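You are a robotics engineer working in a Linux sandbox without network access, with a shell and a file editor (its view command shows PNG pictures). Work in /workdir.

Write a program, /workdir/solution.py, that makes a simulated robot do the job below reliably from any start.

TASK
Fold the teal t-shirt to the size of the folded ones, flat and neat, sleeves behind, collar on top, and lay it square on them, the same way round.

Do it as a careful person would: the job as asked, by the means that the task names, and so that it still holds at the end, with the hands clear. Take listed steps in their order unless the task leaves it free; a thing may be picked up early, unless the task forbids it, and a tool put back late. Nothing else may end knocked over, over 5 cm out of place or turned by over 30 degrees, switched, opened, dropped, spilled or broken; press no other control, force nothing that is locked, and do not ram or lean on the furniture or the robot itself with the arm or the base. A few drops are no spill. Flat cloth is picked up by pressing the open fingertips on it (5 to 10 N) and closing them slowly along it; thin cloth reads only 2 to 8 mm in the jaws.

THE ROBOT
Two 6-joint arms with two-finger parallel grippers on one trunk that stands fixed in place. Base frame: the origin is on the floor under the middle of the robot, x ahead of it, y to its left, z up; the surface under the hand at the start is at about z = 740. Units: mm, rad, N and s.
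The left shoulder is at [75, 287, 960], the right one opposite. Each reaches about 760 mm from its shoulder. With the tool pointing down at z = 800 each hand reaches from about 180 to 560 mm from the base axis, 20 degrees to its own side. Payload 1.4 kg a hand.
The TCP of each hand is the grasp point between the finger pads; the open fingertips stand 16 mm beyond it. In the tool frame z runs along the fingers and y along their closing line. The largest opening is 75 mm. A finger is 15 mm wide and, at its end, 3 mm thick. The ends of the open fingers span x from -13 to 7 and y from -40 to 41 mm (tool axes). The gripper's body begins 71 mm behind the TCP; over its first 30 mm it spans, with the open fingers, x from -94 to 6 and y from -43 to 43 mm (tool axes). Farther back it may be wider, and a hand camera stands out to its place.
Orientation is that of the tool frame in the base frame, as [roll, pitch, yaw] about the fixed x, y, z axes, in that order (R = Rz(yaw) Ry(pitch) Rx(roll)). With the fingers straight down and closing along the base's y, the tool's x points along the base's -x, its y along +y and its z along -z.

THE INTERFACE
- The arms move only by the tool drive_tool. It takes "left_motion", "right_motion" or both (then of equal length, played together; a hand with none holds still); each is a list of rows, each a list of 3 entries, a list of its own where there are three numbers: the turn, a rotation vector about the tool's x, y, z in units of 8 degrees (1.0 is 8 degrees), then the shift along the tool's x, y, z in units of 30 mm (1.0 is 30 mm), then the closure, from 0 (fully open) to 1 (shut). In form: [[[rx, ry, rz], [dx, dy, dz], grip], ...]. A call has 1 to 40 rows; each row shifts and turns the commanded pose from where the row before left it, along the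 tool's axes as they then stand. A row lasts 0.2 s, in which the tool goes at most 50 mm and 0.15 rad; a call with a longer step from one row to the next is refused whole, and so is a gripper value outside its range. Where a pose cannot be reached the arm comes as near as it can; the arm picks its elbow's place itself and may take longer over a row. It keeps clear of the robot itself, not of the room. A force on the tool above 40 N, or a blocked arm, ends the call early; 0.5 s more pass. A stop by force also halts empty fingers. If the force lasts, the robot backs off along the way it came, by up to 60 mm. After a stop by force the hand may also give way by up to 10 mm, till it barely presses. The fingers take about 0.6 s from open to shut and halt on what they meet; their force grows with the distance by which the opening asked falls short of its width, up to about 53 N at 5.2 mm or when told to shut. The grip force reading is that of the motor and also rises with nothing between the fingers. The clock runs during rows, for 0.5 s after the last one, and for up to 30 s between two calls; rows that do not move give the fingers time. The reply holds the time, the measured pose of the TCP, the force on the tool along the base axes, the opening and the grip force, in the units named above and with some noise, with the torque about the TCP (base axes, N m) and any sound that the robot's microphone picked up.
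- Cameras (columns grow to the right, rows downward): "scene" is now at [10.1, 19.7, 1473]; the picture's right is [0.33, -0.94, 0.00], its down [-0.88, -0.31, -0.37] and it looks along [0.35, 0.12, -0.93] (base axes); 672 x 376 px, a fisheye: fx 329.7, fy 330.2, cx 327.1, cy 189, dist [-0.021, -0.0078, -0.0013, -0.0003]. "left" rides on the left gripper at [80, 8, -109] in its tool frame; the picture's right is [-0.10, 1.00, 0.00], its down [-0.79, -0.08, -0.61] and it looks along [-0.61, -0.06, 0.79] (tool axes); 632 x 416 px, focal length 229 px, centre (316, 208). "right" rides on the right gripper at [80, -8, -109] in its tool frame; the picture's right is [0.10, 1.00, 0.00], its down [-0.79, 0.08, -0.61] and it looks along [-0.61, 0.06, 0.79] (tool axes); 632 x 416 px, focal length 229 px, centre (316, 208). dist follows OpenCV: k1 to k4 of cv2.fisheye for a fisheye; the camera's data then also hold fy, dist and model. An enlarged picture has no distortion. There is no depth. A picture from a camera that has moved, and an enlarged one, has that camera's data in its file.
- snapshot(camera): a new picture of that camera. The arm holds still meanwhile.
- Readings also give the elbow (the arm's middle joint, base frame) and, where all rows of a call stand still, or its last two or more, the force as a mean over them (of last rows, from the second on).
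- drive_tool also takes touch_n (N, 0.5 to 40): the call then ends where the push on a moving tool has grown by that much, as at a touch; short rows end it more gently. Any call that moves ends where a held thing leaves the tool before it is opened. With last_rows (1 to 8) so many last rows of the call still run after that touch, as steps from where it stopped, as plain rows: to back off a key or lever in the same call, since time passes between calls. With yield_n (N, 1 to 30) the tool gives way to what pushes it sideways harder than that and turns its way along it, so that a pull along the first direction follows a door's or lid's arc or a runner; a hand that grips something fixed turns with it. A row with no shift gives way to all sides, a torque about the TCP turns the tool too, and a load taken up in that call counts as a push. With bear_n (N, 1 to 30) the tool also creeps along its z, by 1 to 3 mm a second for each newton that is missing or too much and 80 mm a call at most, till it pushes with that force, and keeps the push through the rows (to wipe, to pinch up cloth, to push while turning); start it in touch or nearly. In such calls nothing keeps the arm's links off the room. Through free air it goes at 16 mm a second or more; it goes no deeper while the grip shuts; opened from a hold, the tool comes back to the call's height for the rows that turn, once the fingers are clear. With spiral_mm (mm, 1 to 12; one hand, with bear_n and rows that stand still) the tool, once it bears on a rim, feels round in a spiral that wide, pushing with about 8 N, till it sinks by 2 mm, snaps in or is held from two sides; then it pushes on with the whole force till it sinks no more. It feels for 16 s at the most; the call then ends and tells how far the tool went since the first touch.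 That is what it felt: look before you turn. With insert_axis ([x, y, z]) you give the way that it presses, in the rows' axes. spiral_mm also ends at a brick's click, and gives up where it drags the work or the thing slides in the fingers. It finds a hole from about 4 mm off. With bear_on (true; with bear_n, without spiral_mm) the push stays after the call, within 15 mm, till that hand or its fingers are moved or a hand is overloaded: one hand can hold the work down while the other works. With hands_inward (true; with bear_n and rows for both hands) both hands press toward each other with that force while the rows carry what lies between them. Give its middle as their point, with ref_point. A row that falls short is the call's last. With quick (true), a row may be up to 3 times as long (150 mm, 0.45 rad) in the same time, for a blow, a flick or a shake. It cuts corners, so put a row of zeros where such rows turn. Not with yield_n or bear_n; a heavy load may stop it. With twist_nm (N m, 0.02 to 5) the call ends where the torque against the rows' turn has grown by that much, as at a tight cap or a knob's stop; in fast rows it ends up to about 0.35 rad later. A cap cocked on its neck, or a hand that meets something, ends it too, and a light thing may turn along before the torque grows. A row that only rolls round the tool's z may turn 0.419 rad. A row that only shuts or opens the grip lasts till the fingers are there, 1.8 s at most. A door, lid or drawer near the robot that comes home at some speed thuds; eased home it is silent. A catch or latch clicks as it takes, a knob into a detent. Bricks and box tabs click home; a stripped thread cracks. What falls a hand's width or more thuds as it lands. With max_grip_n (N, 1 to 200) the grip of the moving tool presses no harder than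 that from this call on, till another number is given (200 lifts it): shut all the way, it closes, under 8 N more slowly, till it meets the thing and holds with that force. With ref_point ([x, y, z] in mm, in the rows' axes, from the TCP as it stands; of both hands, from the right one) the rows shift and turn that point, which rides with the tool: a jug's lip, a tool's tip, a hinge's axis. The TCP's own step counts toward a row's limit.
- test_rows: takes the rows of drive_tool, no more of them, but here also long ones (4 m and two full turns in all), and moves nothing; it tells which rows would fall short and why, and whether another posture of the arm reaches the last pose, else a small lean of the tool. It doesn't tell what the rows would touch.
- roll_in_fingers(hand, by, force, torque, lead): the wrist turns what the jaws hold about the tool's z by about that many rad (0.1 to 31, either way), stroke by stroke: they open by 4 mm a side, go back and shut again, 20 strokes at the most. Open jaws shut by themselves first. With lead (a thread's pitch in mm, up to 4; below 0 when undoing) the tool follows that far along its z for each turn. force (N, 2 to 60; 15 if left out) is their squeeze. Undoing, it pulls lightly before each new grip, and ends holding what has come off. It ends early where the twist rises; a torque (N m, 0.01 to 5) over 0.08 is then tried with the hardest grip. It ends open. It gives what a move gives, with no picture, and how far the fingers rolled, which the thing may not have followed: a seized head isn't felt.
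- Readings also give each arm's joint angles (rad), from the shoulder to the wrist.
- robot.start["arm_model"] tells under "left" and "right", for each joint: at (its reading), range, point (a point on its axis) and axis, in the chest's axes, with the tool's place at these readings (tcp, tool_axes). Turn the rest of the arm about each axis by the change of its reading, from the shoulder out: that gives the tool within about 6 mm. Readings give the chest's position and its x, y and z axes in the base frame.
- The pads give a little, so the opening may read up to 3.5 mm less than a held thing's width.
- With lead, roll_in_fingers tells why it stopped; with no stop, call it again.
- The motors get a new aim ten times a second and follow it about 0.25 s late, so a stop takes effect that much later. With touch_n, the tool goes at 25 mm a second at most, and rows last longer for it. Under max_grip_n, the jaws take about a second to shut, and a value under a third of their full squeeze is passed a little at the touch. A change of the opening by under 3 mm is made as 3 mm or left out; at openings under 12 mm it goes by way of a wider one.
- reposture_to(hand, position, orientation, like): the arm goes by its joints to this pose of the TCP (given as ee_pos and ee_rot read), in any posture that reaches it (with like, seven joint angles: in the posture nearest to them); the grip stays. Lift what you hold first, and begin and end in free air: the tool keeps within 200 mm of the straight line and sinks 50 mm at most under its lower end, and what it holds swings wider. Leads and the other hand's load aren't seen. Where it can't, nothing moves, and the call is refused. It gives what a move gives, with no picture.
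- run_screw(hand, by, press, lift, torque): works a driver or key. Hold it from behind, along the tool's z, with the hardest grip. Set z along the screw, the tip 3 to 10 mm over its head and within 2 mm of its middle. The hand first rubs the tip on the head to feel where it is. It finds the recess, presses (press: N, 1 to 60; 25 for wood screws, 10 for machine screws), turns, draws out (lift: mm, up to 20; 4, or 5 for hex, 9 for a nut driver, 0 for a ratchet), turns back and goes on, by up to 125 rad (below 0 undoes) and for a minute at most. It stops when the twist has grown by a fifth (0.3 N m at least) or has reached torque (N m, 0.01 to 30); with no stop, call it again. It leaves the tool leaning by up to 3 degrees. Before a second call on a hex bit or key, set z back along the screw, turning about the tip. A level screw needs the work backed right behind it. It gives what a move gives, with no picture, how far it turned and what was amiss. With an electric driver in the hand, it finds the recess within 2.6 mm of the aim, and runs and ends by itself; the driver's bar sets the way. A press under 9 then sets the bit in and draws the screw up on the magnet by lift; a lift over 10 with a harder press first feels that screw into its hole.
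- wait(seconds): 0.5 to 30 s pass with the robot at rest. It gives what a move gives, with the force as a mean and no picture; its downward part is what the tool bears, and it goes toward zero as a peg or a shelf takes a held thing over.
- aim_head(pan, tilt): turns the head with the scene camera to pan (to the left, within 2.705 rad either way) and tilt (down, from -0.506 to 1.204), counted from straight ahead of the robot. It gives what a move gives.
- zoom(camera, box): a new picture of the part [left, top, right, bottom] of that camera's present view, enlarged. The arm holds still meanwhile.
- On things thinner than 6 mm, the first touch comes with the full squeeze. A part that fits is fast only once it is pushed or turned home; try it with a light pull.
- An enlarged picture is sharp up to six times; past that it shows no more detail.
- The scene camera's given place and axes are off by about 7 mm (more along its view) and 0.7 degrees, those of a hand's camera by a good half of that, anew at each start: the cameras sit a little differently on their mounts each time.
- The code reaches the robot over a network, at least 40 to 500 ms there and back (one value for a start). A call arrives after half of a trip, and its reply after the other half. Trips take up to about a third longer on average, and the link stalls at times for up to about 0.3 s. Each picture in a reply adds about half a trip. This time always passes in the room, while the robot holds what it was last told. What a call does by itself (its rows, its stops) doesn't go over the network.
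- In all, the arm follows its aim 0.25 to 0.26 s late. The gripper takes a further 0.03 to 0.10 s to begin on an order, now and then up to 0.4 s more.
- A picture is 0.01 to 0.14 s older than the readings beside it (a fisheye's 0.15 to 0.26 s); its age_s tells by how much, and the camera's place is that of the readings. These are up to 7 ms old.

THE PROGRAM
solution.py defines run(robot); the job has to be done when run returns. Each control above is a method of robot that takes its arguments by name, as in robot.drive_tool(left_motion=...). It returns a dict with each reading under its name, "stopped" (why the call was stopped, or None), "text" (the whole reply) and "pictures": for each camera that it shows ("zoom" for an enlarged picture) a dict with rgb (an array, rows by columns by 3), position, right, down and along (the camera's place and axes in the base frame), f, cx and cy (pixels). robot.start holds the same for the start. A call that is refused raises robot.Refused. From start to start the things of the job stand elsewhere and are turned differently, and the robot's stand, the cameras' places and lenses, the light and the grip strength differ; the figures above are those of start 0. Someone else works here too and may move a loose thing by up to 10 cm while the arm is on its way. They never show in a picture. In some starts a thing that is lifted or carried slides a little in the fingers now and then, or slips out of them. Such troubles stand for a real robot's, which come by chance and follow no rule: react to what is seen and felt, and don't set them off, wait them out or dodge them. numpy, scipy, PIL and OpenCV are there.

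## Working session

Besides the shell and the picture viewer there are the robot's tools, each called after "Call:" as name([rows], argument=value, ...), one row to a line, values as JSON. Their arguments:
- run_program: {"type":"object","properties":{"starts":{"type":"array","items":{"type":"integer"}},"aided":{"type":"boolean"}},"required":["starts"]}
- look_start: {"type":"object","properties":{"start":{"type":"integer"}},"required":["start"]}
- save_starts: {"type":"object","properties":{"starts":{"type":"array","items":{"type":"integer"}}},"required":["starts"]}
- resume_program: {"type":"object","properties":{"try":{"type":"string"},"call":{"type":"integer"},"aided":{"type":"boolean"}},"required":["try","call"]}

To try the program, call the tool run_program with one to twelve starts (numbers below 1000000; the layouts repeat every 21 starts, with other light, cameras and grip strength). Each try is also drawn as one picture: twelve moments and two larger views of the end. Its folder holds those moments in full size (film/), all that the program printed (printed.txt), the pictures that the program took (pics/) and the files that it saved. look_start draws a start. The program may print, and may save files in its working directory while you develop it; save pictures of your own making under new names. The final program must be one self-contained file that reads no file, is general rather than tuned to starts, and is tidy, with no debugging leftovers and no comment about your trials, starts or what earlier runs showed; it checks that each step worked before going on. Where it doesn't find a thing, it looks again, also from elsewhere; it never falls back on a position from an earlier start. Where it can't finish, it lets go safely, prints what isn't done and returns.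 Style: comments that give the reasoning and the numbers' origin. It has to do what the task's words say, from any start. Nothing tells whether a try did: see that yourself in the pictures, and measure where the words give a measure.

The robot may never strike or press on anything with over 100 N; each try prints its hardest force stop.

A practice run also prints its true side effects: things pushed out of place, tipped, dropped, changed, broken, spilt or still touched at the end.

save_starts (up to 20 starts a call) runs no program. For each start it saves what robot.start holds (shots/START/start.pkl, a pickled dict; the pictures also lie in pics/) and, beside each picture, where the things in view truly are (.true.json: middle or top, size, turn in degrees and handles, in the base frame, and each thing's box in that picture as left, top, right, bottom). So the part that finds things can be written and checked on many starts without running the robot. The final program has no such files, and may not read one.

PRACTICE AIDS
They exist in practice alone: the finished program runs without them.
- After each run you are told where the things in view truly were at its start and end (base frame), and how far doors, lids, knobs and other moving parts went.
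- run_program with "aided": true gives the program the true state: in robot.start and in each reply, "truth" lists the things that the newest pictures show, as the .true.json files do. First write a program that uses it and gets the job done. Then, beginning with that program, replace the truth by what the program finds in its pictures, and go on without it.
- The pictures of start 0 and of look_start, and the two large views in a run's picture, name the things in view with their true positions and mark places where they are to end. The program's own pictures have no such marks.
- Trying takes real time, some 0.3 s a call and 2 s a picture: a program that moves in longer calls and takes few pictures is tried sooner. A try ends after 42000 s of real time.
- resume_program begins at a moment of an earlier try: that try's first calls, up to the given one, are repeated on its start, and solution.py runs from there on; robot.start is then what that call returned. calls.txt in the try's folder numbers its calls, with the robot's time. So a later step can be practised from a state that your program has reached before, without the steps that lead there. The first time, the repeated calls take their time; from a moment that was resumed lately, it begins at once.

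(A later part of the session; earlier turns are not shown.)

```bash
cd /workdir; sed -n 1,420p dev/final.py
```

```text
"""Folds the teal t-shirt and lays it on the pile of folded ones.

The shirt lies flat on its front, hem toward the robot. The folded ones lie front up with the
collar away from the robot. So the shirt has to be turned over, but not round:

1. Its right side is folded in, with the sleeve.
2. That crease is carried over to the left. This rolls the shirt onto its other side and sleeve
   and leaves a strip, front up.
3. The strip is lifted by its waist, so that it hangs in two halves, and is laid on the pile from
   the far edge toward the robot: the hem's half below, the collar's half on top. It is pulled into
   line with the pile before the hands let go.

Step 3 takes both hands, and the left one doesn't reach far to the right. Where needed, the pile is
slid within its reach first, and is pushed back to its place at the end.

Units are mm, N and degrees. Places are those of a map drawn from the head camera. Each hand is
tied to that map by its own camera, so the head camera's error drops out.
"""
import cv2
import numpy as np
from scipy import ndimage
from scipy.optimize import least_squares, minimize
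from scipy.spatial.transform import Rotation
from scipy.stats import siegelslopes

HANDS = ('left', 'right')
SIDE = {'left': 1, 'right': -1}
UP = np.array([0., 0., 1.])

TABLE = 740.
CLOTH = TABLE + 4       # top of the flat shirt: two plies
PILE_TOP = TABLE + 42   # two folded shirts of 21 mm each
PACKET = PILE_TOP + 13  # height of the outline of the shirt once it lies folded on them


class Trouble(Exception):
    """The job can't go on."""


class Again(Trouble):
    """A step went wrong, but left the shirt so that the step can be begun anew."""


# ---------------------------------------------------------------------------------- geometry

DOWN = np.diag([-1., 1., -1.])  # the tool's axes with the fingers down, closing along y


def attitude(yaw, pitch=0., roll=0.):
    """Tool axes. From DOWN, pitch swings the fingers ahead and roll to the left; yaw turns all."""
    return Rotation.from_euler('ZXY', [yaw, roll, -pitch], degrees=True).as_matrix() @ DOWN


def angles(axes):
    """The inverse of attitude."""
    yaw, roll, pitch = Rotation.from_matrix(axes @ DOWN).as_euler('ZXY', degrees=True)
    return np.array([yaw, -pitch, roll])


def rotvec(matrix):
    return Rotation.from_matrix(matrix).as_rotvec()


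def rotmat(vector):
    return Rotation.from_rotvec(vector).as_matrix()


def fractions(n):
    """n even steps from just after 0 to 1."""
    return np.linspace(0, 1, int(n) + 1)[1:]


def blend(t, span, first, last):
    """Goes from first to last as t runs through the span."""
    return first + (last - first) * np.interp(t, span, (0, 1))


class Frame:
    """A place and a direction on the table: u runs toward a shirt's collar, v to the left."""

    def __init__(self, origin, angle):
        self.origin, self.angle = np.array([origin[0], origin[1], 0.]), angle
        c, s = np.cos(np.radians(angle)), np.sin(np.radians(angle))
        self.u, self.v = np.array([c, s, 0.]), np.array([-s, c, 0.])

    def at(self, u, v, z=0.):
        return self.origin + u * self.u + v * self.v + z * UP

    def local(self, points):
        d = np.asarray(points)[..., :2] - self.origin[:2]
        return np.stack([d @ self.u[:2], d @ self.v[:2]], -1)


def box_frame(points):
    """The middle of the smallest rectangle round the points, with u the axis nearest to ahead."""
    centre, _, angle = cv2.minAreaRect(points.astype(np.float32))
    return Frame(centre, (angle + 45) % 90 - 45)


def far_end(frame, points):
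    """The frame, moved along u to the farthest of the points."""
    return Frame(frame.at(frame.local(points)[:, 0].max(), 0), frame.angle)


# ---------------------------------------------------------------------------------- the arms

TIP = 16.  # the fingertips stand this far beyond the TCP; all poses below are theirs

# From the robot's arm model: each arm's upright first axis, and the lengths of its two long links.
BASE = {'left': np.array([60., 300., 960.]), 'right': np.array([60., -300., 960.])}
UPPER_ARM, FOREARM = 264., 252.2
# Corners of the gripper's body and camera, and the middle of the fingers (tool axes, from the TCP).
BODY = np.array([(x, y, z) for x in (6, -94) for y in (-43, 43) for z in (-71, -101, -130)]
                + [(x, y, z) for x in (65, 95) for y in (-22, 22) for z in (-95, -125)]
                + [(-3, y, -35) for y in (-14, 14)], float)
# Upper front edge of the plate that the arms stand on. It hides the nearest part of the table.
PLATE_X, PLATE_Z = 167., 852.
CRUISE = 850.  # open fingertips pass over the pile with the shirt on it at this height
# Where the arms leave the head camera a clear view of the shirt and the pile.
PARK = {'left': (np.array([290., 440., 880.]), (0, 0, 0)),
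        'right': (np.array([270., -620., 880.]), (-30, 0, 0))}


def margins(hand, tip, axes):
    """How far a pose is from each limit (rad, or 200 mm as one); all are positive if it will do.

    The arm is solved in its own upright plane, with the offsets of the robot's arm model.
    """
    x, z = axes[:, 0], axes[:, 2]
    tcp = tip - TIP * z
    wrist = tcp - 166.3 * z - 44 * x - BASE[hand]
    out = np.array([wrist[0], wrist[1], 0.]) / np.hypot(wrist[0], wrist[1])
    dip = np.arctan2(z @ out, z[2]) % (2 * np.pi)
    r, h = wrist @ out - 74 * np.sin(dip) - 20, wrist[2] - 74 * np.cos(dip)
    span = np.hypot(r, h)
    cosine = (span ** 2 - UPPER_ARM ** 2 - FOREARM ** 2) / (2 * UPPER_ARM * FOREARM)
    elbow = np.arccos(np.clip(cosine, -1, .995))
    shoulder = np.arctan2(r, h) - np.arctan2(FOREARM * np.sin(elbow),
                                             UPPER_ARM + FOREARM * np.cos(elbow))
    bend = dip - shoulder - elbow - np.arctan2(60, 245)
    unrolled = np.cos(dip) * out - np.sin(dip) * UP
    roll = np.arctan2(np.cross(unrolled, x) @ z, unrolled @ x)
    body = tcp + BODY @ axes.T
    dx, dz = body[:, 0] - PLATE_X, body[:, 2] - PLATE_Z
    plate = np.where((dx > 0) & (dz > 0), np.hypot(dx, dz), np.maximum(dx, dz))
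    # The soft joints trail their aim: stay 0.1 rad inside their ranges, 16 mm short of a stretched
    # arm, 24 mm off the plate and 10 mm over the table.
    joints = [(UPPER_ARM + FOREARM - span - 16) / 200, 1.466 - abs(bend), 1.98 - abs(roll)]
    return np.concatenate([joints, (plate - 24) / 200, (body[:-2, 2] - TABLE - 10) / 200])


class Arms:
    """Moves the fingertips along paths on the map.

    A way is a list of (tip, (yaw, pitch, roll), opening): what is wished for. A path is the same
    with axes that the arm can take in place of the angles. An opening of None keeps the grip.
    """

    def __init__(self, robot):
        self.robot, self.state = robot, robot.start
        self.aim = {h: self.reading(h) for h in HANDS}
        self.opening = {h: self.width(h) for h in HANDS}
        # The shift and the turn that take a hand's reading to its true pose on the map.
        self.bias = {h: (np.zeros(3), np.eye(3)) for h in HANDS}

    def call(self, name, **arguments):
        try:
            reply = getattr(self.robot, name)(**arguments)
        except self.robot.Refused as refusal:
            raise Trouble(f'{name} was refused: {refusal}') from refusal
        if 'left_ee_pos' in reply:
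            self.state = reply
        return reply

    def width(self, h):
        return self.state[h + '_gripper_width']

    def holds(self, h):
        """Empty jaws read under 0.5 mm, a pinch of cloth 2 to 8."""
        return self.opening[h] == 0 and self.width(h) > 1

    def reading(self, h):
        axes = Rotation.from_euler('xyz', self.state[h + '_ee_rot']).as_matrix()
        return np.array(self.state[h + '_ee_pos']) + TIP * axes[:, 2], axes

    def on_map(self, h, tip, axes):
        shift, turn = self.bias[h]
        return tip + shift, turn @ axes

    def actual(self, h):
        return self.on_map(h, *self.reading(h))

    def planned(self, h):
        return self.on_map(h, *self.aim[h])

    def forget_tilt(self, h):
        """Drops the parts of the bias that change most from one posture to another."""
        self.bias[h] = (self.bias[h][0] * [1, 1, 0], np.eye(3))

    def touched(self, h, z):
        """The fingertips rest on something whose height is known."""
        shift, turn = self.bias[h]
        self.bias[h] = (shift + UP * (z - self.actual(h)[0][2]), turn)

    def feasible(self, h, tip, wish, weights=(1, 1, 1), guess=None):
        """The angles nearest to the wish with which the hand can be at tip."""
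        wish, weights = np.array(wish, float), np.array(weights) / max(weights)
        shift, turn = self.bias[h]

        def room(change):
            return margins(h, tip - shift, turn.T @ attitude(*(wish + np.degrees(change))))

        if room(np.zeros(3)).min() >= 0:
            return wish
        start = np.zeros(3) if guess is None else np.radians(guess - wish)
        best = minimize(lambda change: weights @ change ** 2, start, method='SLSQP',
                        constraints={'type': 'ineq', 'fun': room}, bounds=[(-1.5, 1.5)] * 3,
                        options={'maxiter': 80, 'ftol': 1e-8})
        return wish + np.degrees(best.x)

    def plan(self, ways, weights=(1, 1, 1)):
        """Turns ways into paths; weights tell how much yaw, pitch and roll matter."""
        paths = {}
        for h, way in ways.items():
            paths[h], guess = [], None
            for tip, wish, opening in way:
                guess = self.feasible(h, tip, wish, weights, guess)
                paths[h].append((tip, attitude(*guess), opening))
        return paths

    def rows(self, paths, step):
        """drive_tool's rows for the paths, in step with each other, and the aim after each row."""
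        last = {h: self.aim[h] for h in paths}
        rows, aims = {h: [] for h in paths}, {h: [] for h in paths}
        for k in range(max(map(len, paths.values()))):
            legs = {}
            for h, path in paths.items():
                tip, axes, opening = path[min(k, len(path) - 1)]
                shift, turn = self.bias[h]
                legs[h] = (tip - shift - last[h][0], rotvec(last[h][1].T @ turn.T @ axes),
                           self.opening[h] if opening is None else opening)
            # A row may turn 0.15 rad at most.
            parts = 1 + int(max(max(np.linalg.norm(move) / step, np.linalg.norm(spin) / .13)
                                for move, spin, _ in legs.values()))
            for h, (move, spin, opening) in legs.items():
                for _ in range(parts):
                    tip, axes = last[h]
                    last[h] = (tip + move / parts, axes @ rotmat(spin / parts))
                    shift = axes.T @ (move / parts - TIP * (last[h][1] - axes)[:, 2])
                    rows[h].append([(spin / parts / np.radians(8)).tolist(), (shift / 30).tolist(),
                                    float(np.clip(1 - opening / 75, 0, 1))])
                    aims[h].append((*last[h], opening))
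        return rows, aims

    def drive(self, paths, step=45., **options):
        """Runs the paths at step mm a row at most; tells whether they were run to their end."""
        rows, aims = self.rows(paths, step)
        for i in range(0, max(map(len, rows.values())), 40):
            motions = {h + '_motion': rows[h][i:i + 40] for h in paths}
            reply = self.call('drive_tool', **motions, **options)
            short = bool(reply['stopped']) or 'out of reach' in reply['text']
            for h in paths:
                tip, axes, self.opening[h] = aims[h][i:i + 40][-1]
                if 'bear_n' in options:
                    # The aim has crept along the fingers, to 0.7 mm a newton beyond the hand.
                    crept = (self.reading(h)[0] - tip) @ axes[:, 2] + .7 * options['bear_n']
                    tip = tip + crept * axes[:, 2]
                # After a stop the robot goes on from where the hand has got to.
                self.aim[h] = self.reading(h) if short else (tip, axes)
            if short:
                return False
        return True

    def must(self, paths, **options):
        if not self.drive(paths, **options):
            raise Again('a move was cut short')

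    def stay(self, openings, **options):
        """Works the fingers through a list of openings for each hand, where the hand stands."""
        paths = {h: [(*self.planned(h), w) for w in ws] for h, ws in openings.items()}
        return self.drive(paths, **options)

    def unstretched(self, h, tip, axes, opening, weights):
        """The same pose, unless it is out of reach: then with the hand pointing farther out."""
        shift, turn = self.bias[h]
        if margins(h, tip - shift, turn.T @ axes)[0] < -.01:
            axes = attitude(*self.feasible(h, tip, angles(axes), weights))
        return tip, axes, opening

    def settle(self, paths, weights=(1, 1, 1), tolerance=2.5, tries=2, mask=(1, 1, 1)):
        """Aims beyond the paths' ends by as much as the soft joints have fallen short of them."""
        for _ in range(tries):
            nudges = {}
            for h, path in paths.items():
                (tip, axes), (aim, aim_axes) = self.actual(h), self.planned(h)
                miss, skew = (path[-1][0] - tip) * mask, rotvec(path[-1][1] @ axes.T)
                if np.linalg.norm(miss) > tolerance or np.linalg.norm(skew) > .02:
                    turned = rotmat(skew) @ aim_axes
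                    nudges[h] = [self.unstretched(h, aim + miss, turned, None, weights)]
            if not nudges:
                return
            self.drive(nudges)

    def track(self, paths, weights, parts=1):
        """Runs the paths in parts, aiming each higher by the sag that it begins with.

        Most of the sag is the arm's weight and lasts. What the hand lags sideways is mostly
        friction, which turns with the motion, so only half of that is made up for.
        """
        ends = np.linspace(0, len(paths['left']), parts + 1).astype(int)
        old = None
        for first, last in zip(ends, ends[1:]):
            new = {h: np.clip(self.planned(h)[0] - self.actual(h)[0], -45, 45) * [.5, .5, 1]
                   for h in paths}
            old, ramp = old or new, min(3, last - first)
            self.must({h: [self.unstretched(h, tip + old[h] + (new[h] - old[h]) * min(1, k / ramp),
                                            axes, opening, weights)
                           for k, (tip, axes, opening) in enumerate(path[first:last], 1)]
                       for h, path in paths.items()})
            old = new

    def travel(self, goals):
        """Takes empty hands to (tip, angles, opening): high up, on an arc round each arm's base."""
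        ways = {}
        for h, (tip, wish, opening) in goals.items():
            start, axes = self.planned(h)
            first, ways[h] = angles(axes), []
            ends = np.array([complex(*(p - BASE[h])[:2]) for p in (start, tip)])
            distance = abs(ends[1] - ends[0])
            if distance <= 70:
                continue
            if start[2] < CRUISE - 20:
                ways[h].append((np.array([*start[:2], CRUISE]), first, None))
            for t in fractions(1 + distance // 80):
                radius, bearing, z = (np.interp(t, (0, 1), pair) for pair in (
                    abs(ends), np.angle(ends), np.maximum([start[2], tip[2]], CRUISE)))
                point = Frame(BASE[h], np.degrees(bearing)).at(radius, 0, z)
                ways[h].append((point, first + (np.array(wish) - first) * t, opening))
        arcs, ends = self.plan(ways), self.plan({h: [goal] for h, goal in goals.items()})
        self.must({h: arcs[h] + ends[h] for h in goals})

    def park(self, hands=HANDS):
        self.travel({h: (*PARK[h], None) for h in hands})


# ---------------------------------------------------------------------------------- seeing

MAP_X, MAP_Y = np.arange(100., 900.), np.arange(-750., 650.)  # the table, at 1 mm a pixel


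def project(camera, points):
    d = np.asarray(points, float) - camera['position']
    x, y, z = d @ camera['right'], d @ camera['down'], d @ camera['along']
    if camera.get('model') == 'fisheye':
        r = np.hypot(x, y) + 1e-9
        t = np.arctan2(r, z)
        t = t * np.polyval([*camera['dist'][::-1], 1], t ** 2)
        x, y = camera['f'] * t * x / r, camera['fy'] * t * y / r
    else:
        x, y = camera['f'] * x / z, camera['f'] * y / z
    return np.stack([camera['cx'] + x, camera['cy'] + y], -1)


def sightlines(camera, pixels):
    x, y = ((pixels - [camera['cx'], camera['cy']]) / camera['f']).T
    rays = camera['along'] + np.outer(x, camera['right']) + np.outer(y, camera['down'])
    return rays / np.linalg.norm(rays, axis=1)[:, None]


def top_view(camera, z):
    """The picture redrawn on the map, as if all in it lay at height z."""
    x, y = np.meshgrid(MAP_X, MAP_Y, indexing='ij')
    pixels = project(camera, np.stack([x, y, np.full_like(x, z)], -1)).astype(np.float32)
    return cv2.remap(camera['rgb'], pixels[..., 0], pixels[..., 1], cv2.INTER_LINEAR)


def map_points(pixels):
    return pixels[:, ::-1] + [MAP_X[0], MAP_Y[0]]


def morph(mask, operation, size):
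    return cv2.morphologyEx(mask.astype(np.uint8), operation, np.ones((size, size), np.uint8))


def rims(mask, least_area):
    """The borders of the patches in a mask, largest first."""
    found = cv2.findContours(mask, cv2.RETR_EXTERNAL, cv2.CHAIN_APPROX_NONE)[0]
    return [rim[:, 0] for rim in sorted(found, key=cv2.contourArea, reverse=True)
            if cv2.contourArea(rim) > least_area]


def teal_mask(rgb):
    """Where the shirt is, and where no dark part of the robot is near that may hide its edge.

    Colours are taken relative to the table's, the brightest red in view, so that the light and
    the camera's cast drop out.
    """
    smooth = cv2.GaussianBlur(rgb, (3, 3), 0).astype(np.float32)
    red, cool = smooth[..., 0], smooth[..., 1:].mean(2)
    table = red > .75 * np.percentile(red[red > 0], 90)
    teal = cool > 1.36 * np.median(cool[table] / red[table]) * red + 3
    dark = morph(~teal & (red < .42 * np.median(red[table])), cv2.MORPH_OPEN, 5)
    # The shadow along a thick edge is as dark as the robot, but nowhere as wide.
    patches = cv2.connectedComponents(dark)[1]
    robot = np.isin(patches, patches[morph(dark, cv2.MORPH_ERODE, 25) > 0])
    return morph(teal, cv2.MORPH_OPEN, 3), morph(robot, cv2.MORPH_DILATE, 15) == 0


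def yellow_mask(rgb):
    return rgb[..., 2] < .52 * rgb[..., 0]


def yellow_spots(rgb):
    """Middles of patches that may be the sun printed on the shirt's front, largest first."""
    yellow = morph(yellow_mask(rgb), cv2.MORPH_OPEN, 5)
    _, _, stats, centres = cv2.connectedComponentsWithStats(yellow)
    area = stats[:, cv2.CC_STAT_AREA]
    return np.array([centres[k] for k in np.argsort(-area) if 220 < area[k] < 6000]).reshape(-1, 2)
```

```bash
cd /workdir; sed -n 420,820p dev/final.py
```

```text
class Outline:
    """The teal shirt on the map. Its edge lies at height z, give or take half its thickness."""

    def __init__(self, camera, z, thickness):
        self.heights = (z - thickness / 2, z + thickness / 2)
        self.view = top_view(camera, z)
        mask, clear = teal_mask(self.view)
        found = rims(morph(mask, cv2.MORPH_CLOSE, 5), 8000)  # a fifth of a folded shirt
        if not found:
            raise Again("the teal shirt isn't in view")
        rim = found[0]
        self.points, self.clear = map_points(rim), clear[rim[:, 1], rim[:, 0]]
        mask = cv2.fillPoly(np.zeros_like(mask), [rim], 1)
        outside, inside = (cv2.distanceTransform(m, cv2.DIST_L2, 5) for m in (1 - mask, mask))
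        self.field = ndimage.gaussian_filter(outside - inside, 1.5)
        spots = map_points(yellow_spots(top_view(camera, self.heights[1])))
        self.sun = spots[self.distance(spots) < -40][:1]  # empty while the back is up

    def distance(self, points):
        """From the edge; negative inside."""
        where = [points[:, 0] - MAP_X[0], points[:, 1] - MAP_Y[0]]
        return ndimage.map_coordinates(self.field, where, order=1, mode='nearest')

    def across(self, frame, u):
        """v of the right and of the left edge at u."""
        uv = frame.local(self.points)
        row = uv[abs(uv[:, 0] - u) < 8, 1]
        if not len(row):
            raise Again("the shirt doesn't lie as this step needs it")
        return np.array([row.min(), row.max()])


def find_pile(camera):
    """The frame and the (length, width) of the white shirt on top of the pile, or None."""
    view = cv2.GaussianBlur(top_view(camera, PILE_TOP - 9), (5, 5), 0).astype(np.float32) + 1
    red, blueness = view[..., 0], view[..., 2] / view[..., 0]
    table = red > .75 * np.percentile(red[red > 5], 90)
    white = (blueness > 1.11 * np.median(blueness[table])) & (red > .55 * np.median(red[table]))
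    best, best_fill = None, .8  # the robot's white arms don't fill a rectangle of that size
    for rim in rims(morph(morph(white, cv2.MORPH_CLOSE, 5), cv2.MORPH_OPEN, 15), 15000):
        frame = box_frame(map_points(rim))
        size = np.ptp(frame.local(map_points(rim)), axis=0)
        fill = cv2.contourArea(rim) / size.prod()
        if 150 < size.min() and size.max() < 290 and fill > best_fill:
            # The white patch lacks the rounded, shaded rim (6 mm) and is 1.5 degrees askew.
            best, best_fill = (Frame(frame.origin, frame.angle - 1.5), size + 12), fill
    return best


def register(camera, tip, outline, bias):
    """A hand's bias: what lays the shirt's edge, as its camera sees it, onto the outline.

    Gives None if the two don't match.
    """
    mask, clear = teal_mask(camera['rgb'])
    # Seen from low down, the sun's rays may touch the edge. Their border isn't the shirt's.
    clear &= morph(morph(yellow_mask(camera['rgb']), cv2.MORPH_OPEN, 2), cv2.MORPH_DILATE, 13) == 0
    edge = np.vstack([np.zeros((0, 2), int), *rims(mask, 200)])
    in_picture = (edge > 2).all(1) & (edge < np.array(mask.shape[::-1]) - 3).all(1)
    rays = sightlines(camera, edge[in_picture & clear[edge[:, 1], edge[:, 0]]][::3])

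    def cast(x, rays, z):
        turn = rotmat(x[3:])
        eye, rays = tip + turn @ (camera['position'] - tip) + x[:3], rays @ turn.T
        reach = (z - eye[2]) / np.minimum(rays[:, 2], -.05)
        return eye + rays * reach[:, None], reach, -rays[:, 2]

    x = np.concatenate([bias[0], rotvec(bias[1])])
    ground, reach, steep = cast(x, rays, outline.heights[0])
    use = (ground[:, 0] > PLATE_X + 38) & (steep > .15)  # the map ends behind the plate
    if use.sum() < 30:
        return None
    # A pixel covers more of the table the farther off it is and the flatter it is seen.
    blur = (reach / camera['f'] + np.ptp(outline.heights) / 8) / np.maximum(steep, .1)
    rays, sigma = rays[use], .7 + blur[use]

    def gaps(x):
        return np.minimum(*(outline.distance(cast(x, rays, z)[0]) for z in outline.heights)) / sigma

    # A strip's long, straight edges say little about u. The sun does.
    suns = sightlines(camera, yellow_spots(camera['rgb']))
    if len(outline.sun):
        off = cast(x, suns, outline.heights[1])[0][:, :2] - outline.sun
        suns = suns[np.linalg.norm(off, axis=1) < 60]
    suns = suns[:len(outline.sun)]

    def residuals(x, weights):
        sun = (cast(x, suns, outline.heights[1])[0][:, :2] - outline.sun[:len(suns)]) / [1.5, 7]
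        return np.concatenate([gaps(x) * weights, sun.ravel(), (x - [0, 0, 3, 0, 0, 0]) / spread])

    spread = np.array([15, 15, 5, .05, .05, .05])  # how far the readings are off, mm and rad
    share = np.sqrt(40 / max(len(rays), 120))      # neighbouring pixels err alike
    for scale in (30, 10, 3, 1.5, 1):              # stray points count less and less
        x = least_squares(residuals, x, args=(share / np.hypot(1, gaps(x) / scale),),
                          x_scale=spread, jac='3-point', max_nfev=15).x
    if np.median(abs(gaps(x))) > 1.2 or np.hypot(*x[:2]) > 50:
        return None
    return x[:3], rotmat(x[3:])


def flat_frame(outline, side, half_width):
    """The frame at the middle of the hem, found from the side seam on the left (1) or right (-1)."""
    p = outline.points
    corner = p[np.argmax(p @ [-1, side])]
    d = p - corner
    seam = p[(15 < d[:, 0]) & (d[:, 0] < 200) & (abs(d[:, 1]) < 70)]  # up to below the sleeve
    if len(seam) < 100:
        raise Again("the shirt's side seam isn't found")
    dx, dy, x, y = cv2.fitLine(seam.astype(np.float32), cv2.DIST_HUBER, 0, .01, .01).ravel()
    frame = Frame((x, y), np.degrees(np.arctan(dy / dx)))
    return Frame(frame.at(frame.local(corner)[0], -side * half_width), frame.angle)


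def strip_frame(outline):
    """The frame at the middle of the strip's collar end, along its middle line."""
    frame = box_frame(outline.points)
    for _ in range(2):
        u = frame.local(outline.points)[:, 0]
        us = np.linspace(u.min() + 30, u.max() - 60, 12)
        slope, v = siegelslopes([outline.across(frame, u).mean() for u in us], us)
        frame = Frame(frame.at(0, v), frame.angle + np.degrees(slope))
    return far_end(frame, outline.points)


def packet_middle(outline, pile, length, width):
    """(u, v) of the folded shirt on the pile, while the hands hide its near end and left edge.

    A box with round corners is fitted to what shows of the collar end. The shoulders lie 13 mm
    short of the collar's points.
    """
    uv = pile.local(outline.points[outline.clear])
    if len(uv) < 100:
        raise Again("too little of the shirt is in view")
    top = uv[:, 0].max()
    uv = uv[uv[:, 0] > top - .55 * length][::2]  # nearer, the cloth rises to the hands
    shoulders, radius = length / 2 - 13, 20

    def gaps(x):
        u, v = (uv - x[:2]).T
        out = np.array([u - shoulders, abs(v) - x[2]]) + radius
        gap = np.hypot(*np.maximum(out, 0)) + np.minimum(out.max(0), 0) - radius
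        return np.append(gap, np.full(12, (x[2] - width / 2) / 2))

    x = [top - length / 2, uv[:, 1].min() + width / 2, width / 2]
    least = [-np.inf, -np.inf, width / 2 - 4]  # an arm over the edge must not pass for the edge
    for scale in (12, 5):
        x = least_squares(gaps, x, loss='cauchy', f_scale=scale, bounds=(least, np.inf)).x
    return x[:2]


# ---------------------------------------------------------------------------------- the job

HEAD_POSES = ((0., 1.1), (-.3, 1.1), (.3, 1.))  # pan and tilt; the first shows the whole table
FLARE = 18.  # the strip comes to lie this much wider at the shoulders once it has hung
# At the waist the jaws close along the strip. Their pitch keeps the two grippers apart; the left
# one needs more, since both cameras stand out to the left.
WAIST_PITCH = {'left': 34, 'right': -15}
SPREAD = 10.  # each hand aims this much farther out than it came down, to keep the fold taut
# The trim of the hanging strip: the left and the right hand's splay, and how much higher and how much
# nearer to the robot the left hand is than the right. Splay is further outward pitch. It swings a
# hanging side inward, so that it doesn't flare; too much of it makes flutes.
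TRIM = np.array([16., 13., 0., 0.])
LOOSE_ROLL = (1, 1, .1)  # a hanging shirt doesn't mind how far the hands point ahead
LEVEL = (5, 1, 30)       # both fingertips have to touch


class Job:
    def __init__(self, robot):
        self.arms = Arms(robot)
        self.scene = self.shirt = None          # the head camera's picture; the shirt's outline
        self.pile = self.pile_size = None
        self.home = None                        # the frame at the pile's far edge, before it is moved
        self.plate_x = None                     # the plate's edge on the map
        self.hem_x = None                       # the nearest that the hem may lie to the robot
        self.half_width = self.strip_width = None
        self.on_pile = False
        self.wary = True                        # whether to begin anew if the shirt seems moved

    # ------------------------------------------------------------------------------ looking

    def enlarged(self, points):
        """A new picture of the part of the head camera's view that holds the points."""
        pixels = project(self.scene, points)
        last = np.array(self.scene['rgb'].shape[1::-1]) - 1
        box = [int(k) for k in (*np.maximum(pixels.min(0), 0), *np.minimum(pixels.max(0), last))]
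        return self.arms.call('zoom', camera='scene', box=box)['pictures']['zoom']

    def look(self, z, thickness, xs=(190, 780), ys=(-360, 440)):
        """Finds the shirt's outline on that part of the table."""
        self.shirt = Outline(self.enlarged([(x, y, z) for x in xs for y in ys]), z, thickness)
        return self.shirt

    def look_on_pile(self):
        x, y, _ = self.pile.origin
        return self.look(PACKET, 2, (x - 190, x + 190), (y - 190, y + 190))

    def see_pile(self):
        """Finds the pile; if it isn't seen, with the head turned elsewhere."""
        for pose in (None, *HEAD_POSES[1:], HEAD_POSES[0]):
            if pose:
                self.arms.call('aim_head', pan=pose[0], tilt=pose[1])
            self.scene = self.arms.call('snapshot', camera='scene')['pictures']['scene']
            found = find_pile(self.scene)
            if found:
                self.pile, self.pile_size = found
                return
        raise Trouble("the pile of folded shirts isn't found")

    def survey(self):
        """Finds the pile and the shirt, and how near the shirt may lie."""
        self.arms.park()
        for pan, tilt in HEAD_POSES:
            self.arms.call('aim_head', pan=pan, tilt=tilt)
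            self.see_pile()
            try:
                shirt = self.look(CLOTH - 1, 2)
                break
            except Again:
                continue
        else:
            raise Trouble("the teal shirt isn't found")
        frame = flat_frame(shirt, 1, 0)
        self.half_width = np.mean([np.ptp(shirt.across(frame, u)) for u in (50, 100, 150)]) / 2 - 1
        length = np.ptp(frame.local(shirt.points)[:, 0])
        below_sleeves = np.ptp(shirt.across(frame, .4 * length)) < 2.2 * self.half_width
        at_sleeves = np.ptp(shirt.across(frame, .75 * length)) > 2.5 * self.half_width
        if len(shirt.sun) or not (below_sleeves and at_sleeves):
            raise Trouble("the shirt doesn't lie flat on its front with the hem toward the robot")
        # The dark plate's edge tells how far the map is off in x. From 41 mm beyond it the hem is
        # in view and within a hand's reach; lying farther off, the shoulders would be out of reach.
        near = abs(MAP_X - PLATE_X) < 16
        view = top_view(self.scene, PLATE_Z)[near][:, abs(MAP_Y) < 200].max(2)
        edge = MAP_X[near][np.argmax(np.diff(np.median(view, axis=1)))] + .5
        self.plate_x = PLATE_X + 1.1 * (edge - PLATE_X)
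        self.hem_x = self.plate_x + 41

    def sight(self, h):
        """Ties a hand that hovers over the shirt to the map."""
        arms = self.arms
        camera = arms.call('snapshot', camera=h)['pictures'][h]
        bias = register(camera, arms.reading(h)[0], self.shirt, arms.bias[h])
        if bias:
            arms.bias[h] = bias
        elif self.wary:
            raise Again("the shirt isn't where it was seen")

    # ------------------------------------------------------------------------------ handling

    def slide(self, h, point, z, yaw, shift, turn, force):
        """Presses the open fingertips on a thing and slides it; it follows about 10 mm late."""
        arms = self.arms
        shift = shift * (1 + 10 / max(np.linalg.norm(shift), 10))
        arms.travel({h: (np.array([*point[:2], z + 45]), (yaw, 0, 0), 75)})
        if z == CLOTH:  # a finger beside the cloth, or a tilted hand, would leave it behind
            self.sight(h)
        arms.must(arms.plan({h: [(np.array([*point[:2], z + 12]), (yaw, 0, 0), 75)]}, LEVEL), step=20)
        arms.stay({h: [75] * 6}, bear_n=force)
        start = arms.planned(h)[0]
        way = [(start + shift * t, (yaw + turn * t, 0, 0), 75)
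               for t in fractions(1 + max(np.linalg.norm(shift) / 9, abs(turn) / 2))]
        arms.drive(arms.plan({h: way}, LEVEL), bear_n=force)
        tip, axes = arms.planned(h)
        arms.drive({h: [(tip + 45 * UP, axes, 75)]}, step=20)
        arms.park([h])

    def pinch(self, spots, z, opening, force, good, least):
        """Pinches up the cloth. spots: hand -> (point, angles, direction farther onto the cloth).

        A pinch that reads under good is tried again, 5 mm farther in and a little harder; at the
        last try least will do. Gives where the fingers came down.
        """
        arms = self.arms
        todo, landed = list(spots), {}
        for h in todo:
            arms.forget_tilt(h)
        for attempt, enough in enumerate((good, (good + least) / 2, least)):
            tips = {h: np.array([*spots[h][0][:2], z]) + 5 * attempt * spots[h][2] for h in todo}
            over = {h: tips[h] + 55 * UP for h in todo}
            arms.travel({h: (over[h], arms.feasible(h, over[h], spots[h][1], (5, 1, 3)), opening)
                         for h in todo})
            low = {}
            for h in todo:
                if not attempt:  # after a try the cloth no longer matches its outline
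                    self.sight(h)
                # The last 14 mm are crept along the fingers, which may lean.
                axes = attitude(*arms.feasible(h, tips[h] + 14 * UP, spots[h][1], LEVEL))
                low[h] = [(tips[h] + 14 * UP - 8 * axes[:, 2] * [1, 1, 0], axes, opening)]
            arms.must(low, step=20)
            arms.settle(low, LEVEL, mask=(1, 1, 0))
            arms.stay({h: [opening] * 6 for h in todo}, bear_n=force + attempt)
            landed.update({h: arms.actual(h)[0] for h in todo})
            # At 3.3 mm a row the cloth buckles up between the fingertips and doesn't slip.
            steps = {h: [*np.arange(opening - 3.3, 0, -3.3), 0, 0, 0] for h in todo}
            for _ in range(4):
                if arms.stay(steps, bear_n=force + attempt):
                    break
                # A stop takes the push off the cloth: build it up again before the jaws go on.
                steps = {h: [arms.width(h) * (arms.width(h) > 9)] * 5
                         + [*np.arange(arms.width(h) - 4, 9, -4), 0, 0] for h in todo}
            for h in todo:
                arms.touched(h, z)
            todo = [h for h in todo if not enough <= arms.width(h) < 14]
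            if not todo:
                return landed
            arms.must({h: [(arms.planned(h)[0] + UP * rise, arms.planned(h)[1], w)
                           for rise, w in ((8, 0), (16, opening), (30, opening))] for h in todo})
        raise Again('the fingers get no hold of the cloth')

    def check_hold(self):
        if not all(map(self.arms.holds, HANDS)):
            raise Again('the cloth has slipped out of the fingers')

    def let_go(self, trail=np.zeros(3)):
        """Lowers what is held, drawing it out along trail so that it lies flat, and clears off."""
        arms = self.arms
        floor = PILE_TOP + 35 if self.on_pile else CLOTH + 15
        ways = {}
        for h in filter(arms.holds, HANDS):
            tip, axes = arms.actual(h)
            drop = max(tip[2] - floor, 0)
            ways[h] = [(tip + (trail - UP) * drop * t, angles(axes), 0) for t in fractions(6)]
        if ways:
            arms.drive(arms.plan(ways), step=20)
        arms.stay({h: [30, 30] for h in HANDS})
        for h in HANDS:  # one by one, so that a hand that can't move doesn't hold up the other
            tip, axes = arms.planned(h)
            way = [(tip + t * np.array([0, 25 * SIDE[h], 50]), angles(axes), 30) for t in fractions(3)]
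            arms.drive(arms.plan({h: way}))
        arms.park()

    # ------------------------------------------------------------------------------ the long folds

    def crease(self, h):
        """How far from the middle line the first crease is to lie, at that hand's end.

        It rolls outward by 12 mm as it is pinched, let go and hung. At the hem it is 12 mm farther
        in: wide sides don't swing open, and the lower half stays hidden under the upper.
        """
        return self.pile_size[1] / 2 - {'left': 24, 'right': 12}[h]

    def place_shirt(self):
        """Draws the flat shirt to where both hands reach its right edge."""
        for _ in range(3):
            shirt = self.look(CLOTH - 1, 2)
            frame = flat_frame(shirt, 1, self.half_width)
            x, y, _ = frame.origin
            # The table's near edge may show between the hem and the plate: the colour changes there.
            rows = MAP_X < shirt.points[:, 0].min() - 8
            colour = np.median(shirt.view[rows][:, abs(MAP_Y - y) < 150].astype(float), axis=1) + 1
            other = np.flatnonzero(abs(colour / colour[-1] - 1).max(1) > .15)
            self.hem_x = max(self.hem_x, MAP_X[other.max(initial=0)] + 12)
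            if x < self.hem_x + 25 and y > -25:
                return
            shift = np.array([min(self.hem_x - x, 0), max(15 - y, 0), 0])
            # Cloth can only be pulled, so the fingers press near the edge that leads.
            lead = frame.local(frame.origin + shift) / np.linalg.norm(shift)
            point = frame.at(218 + 160 * lead[0], (self.half_width - 55) * lead[1])
            self.slide('left', point, CLOTH, 0, shift, 0, force=7)
        self.look(CLOTH - 1, 2)

    def hold_right_edge(self, frame, near, far, plies):
        """Pinches the right edge near the hem with the left hand and farther up with the right.

        The jaws close across the edge; near and far are (u, distance from the middle line) of
        their middles. Gives the same for where they came down.
        """
        def pinch(h, u, v):
            # A degree of roll for each ply sets the outer finger on the table, so that it doesn't
            # ride over the edge.
            spot = (frame.at(u, -v), (frame.angle, 0, plies), frame.v)
            landed = self.pinch({h: spot}, TABLE + 2 + plies, opening=40, force=8, good=2., least=1.5)
            return frame.local(landed[h]) * [1, -1]

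        arms = self.arms
        held = {'left': pinch('left', *near)}
        # The left hand leans over toward its own side, out of the right arm's way.
        tip, axes = arms.planned('left')
        lean = (frame.angle + 5, 5, -38) - angles(axes)
        arms.must(arms.plan({'left': [(tip + 14 * UP * t, angles(axes) + lean * t, 0)
                                      for t in fractions(4)]}))
        held['right'] = pinch('right', *far)
        return held

    def swing(self, frame, arc, sweep):
        """Drags the held edge to arc(hand, 0), carries it to arc(hand, 1) and lets it go."""
        arms = self.arms
        wish = {'left': np.array([frame.angle + 5, 5, -38]), 'right': np.array([frame.angle, 0, 10])}
        n = int(max(np.linalg.norm(arc('right', 0) - arms.planned('right')[0]) / 14, 6))
        drag = {}
        for h in HANDS:
            tip, axes = arms.planned(h)
            drag[h] = [(tip + (arc(h, 0) - tip) * [t, t, min(1, 3 * t)],
                        angles(axes) + (wish[h] - angles(axes)) * min(1, n * t / 6), 0)
                       for t in fractions(n)]
        drag = arms.plan(drag)
        over = arms.plan({h: [(arc(h, t), wish[h], 0) for t in fractions(20)] for h in HANDS})
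        arms.must(drag)
        arms.settle(drag, tolerance=6, tries=1)
        self.check_hold()
        arms.must(over)
```

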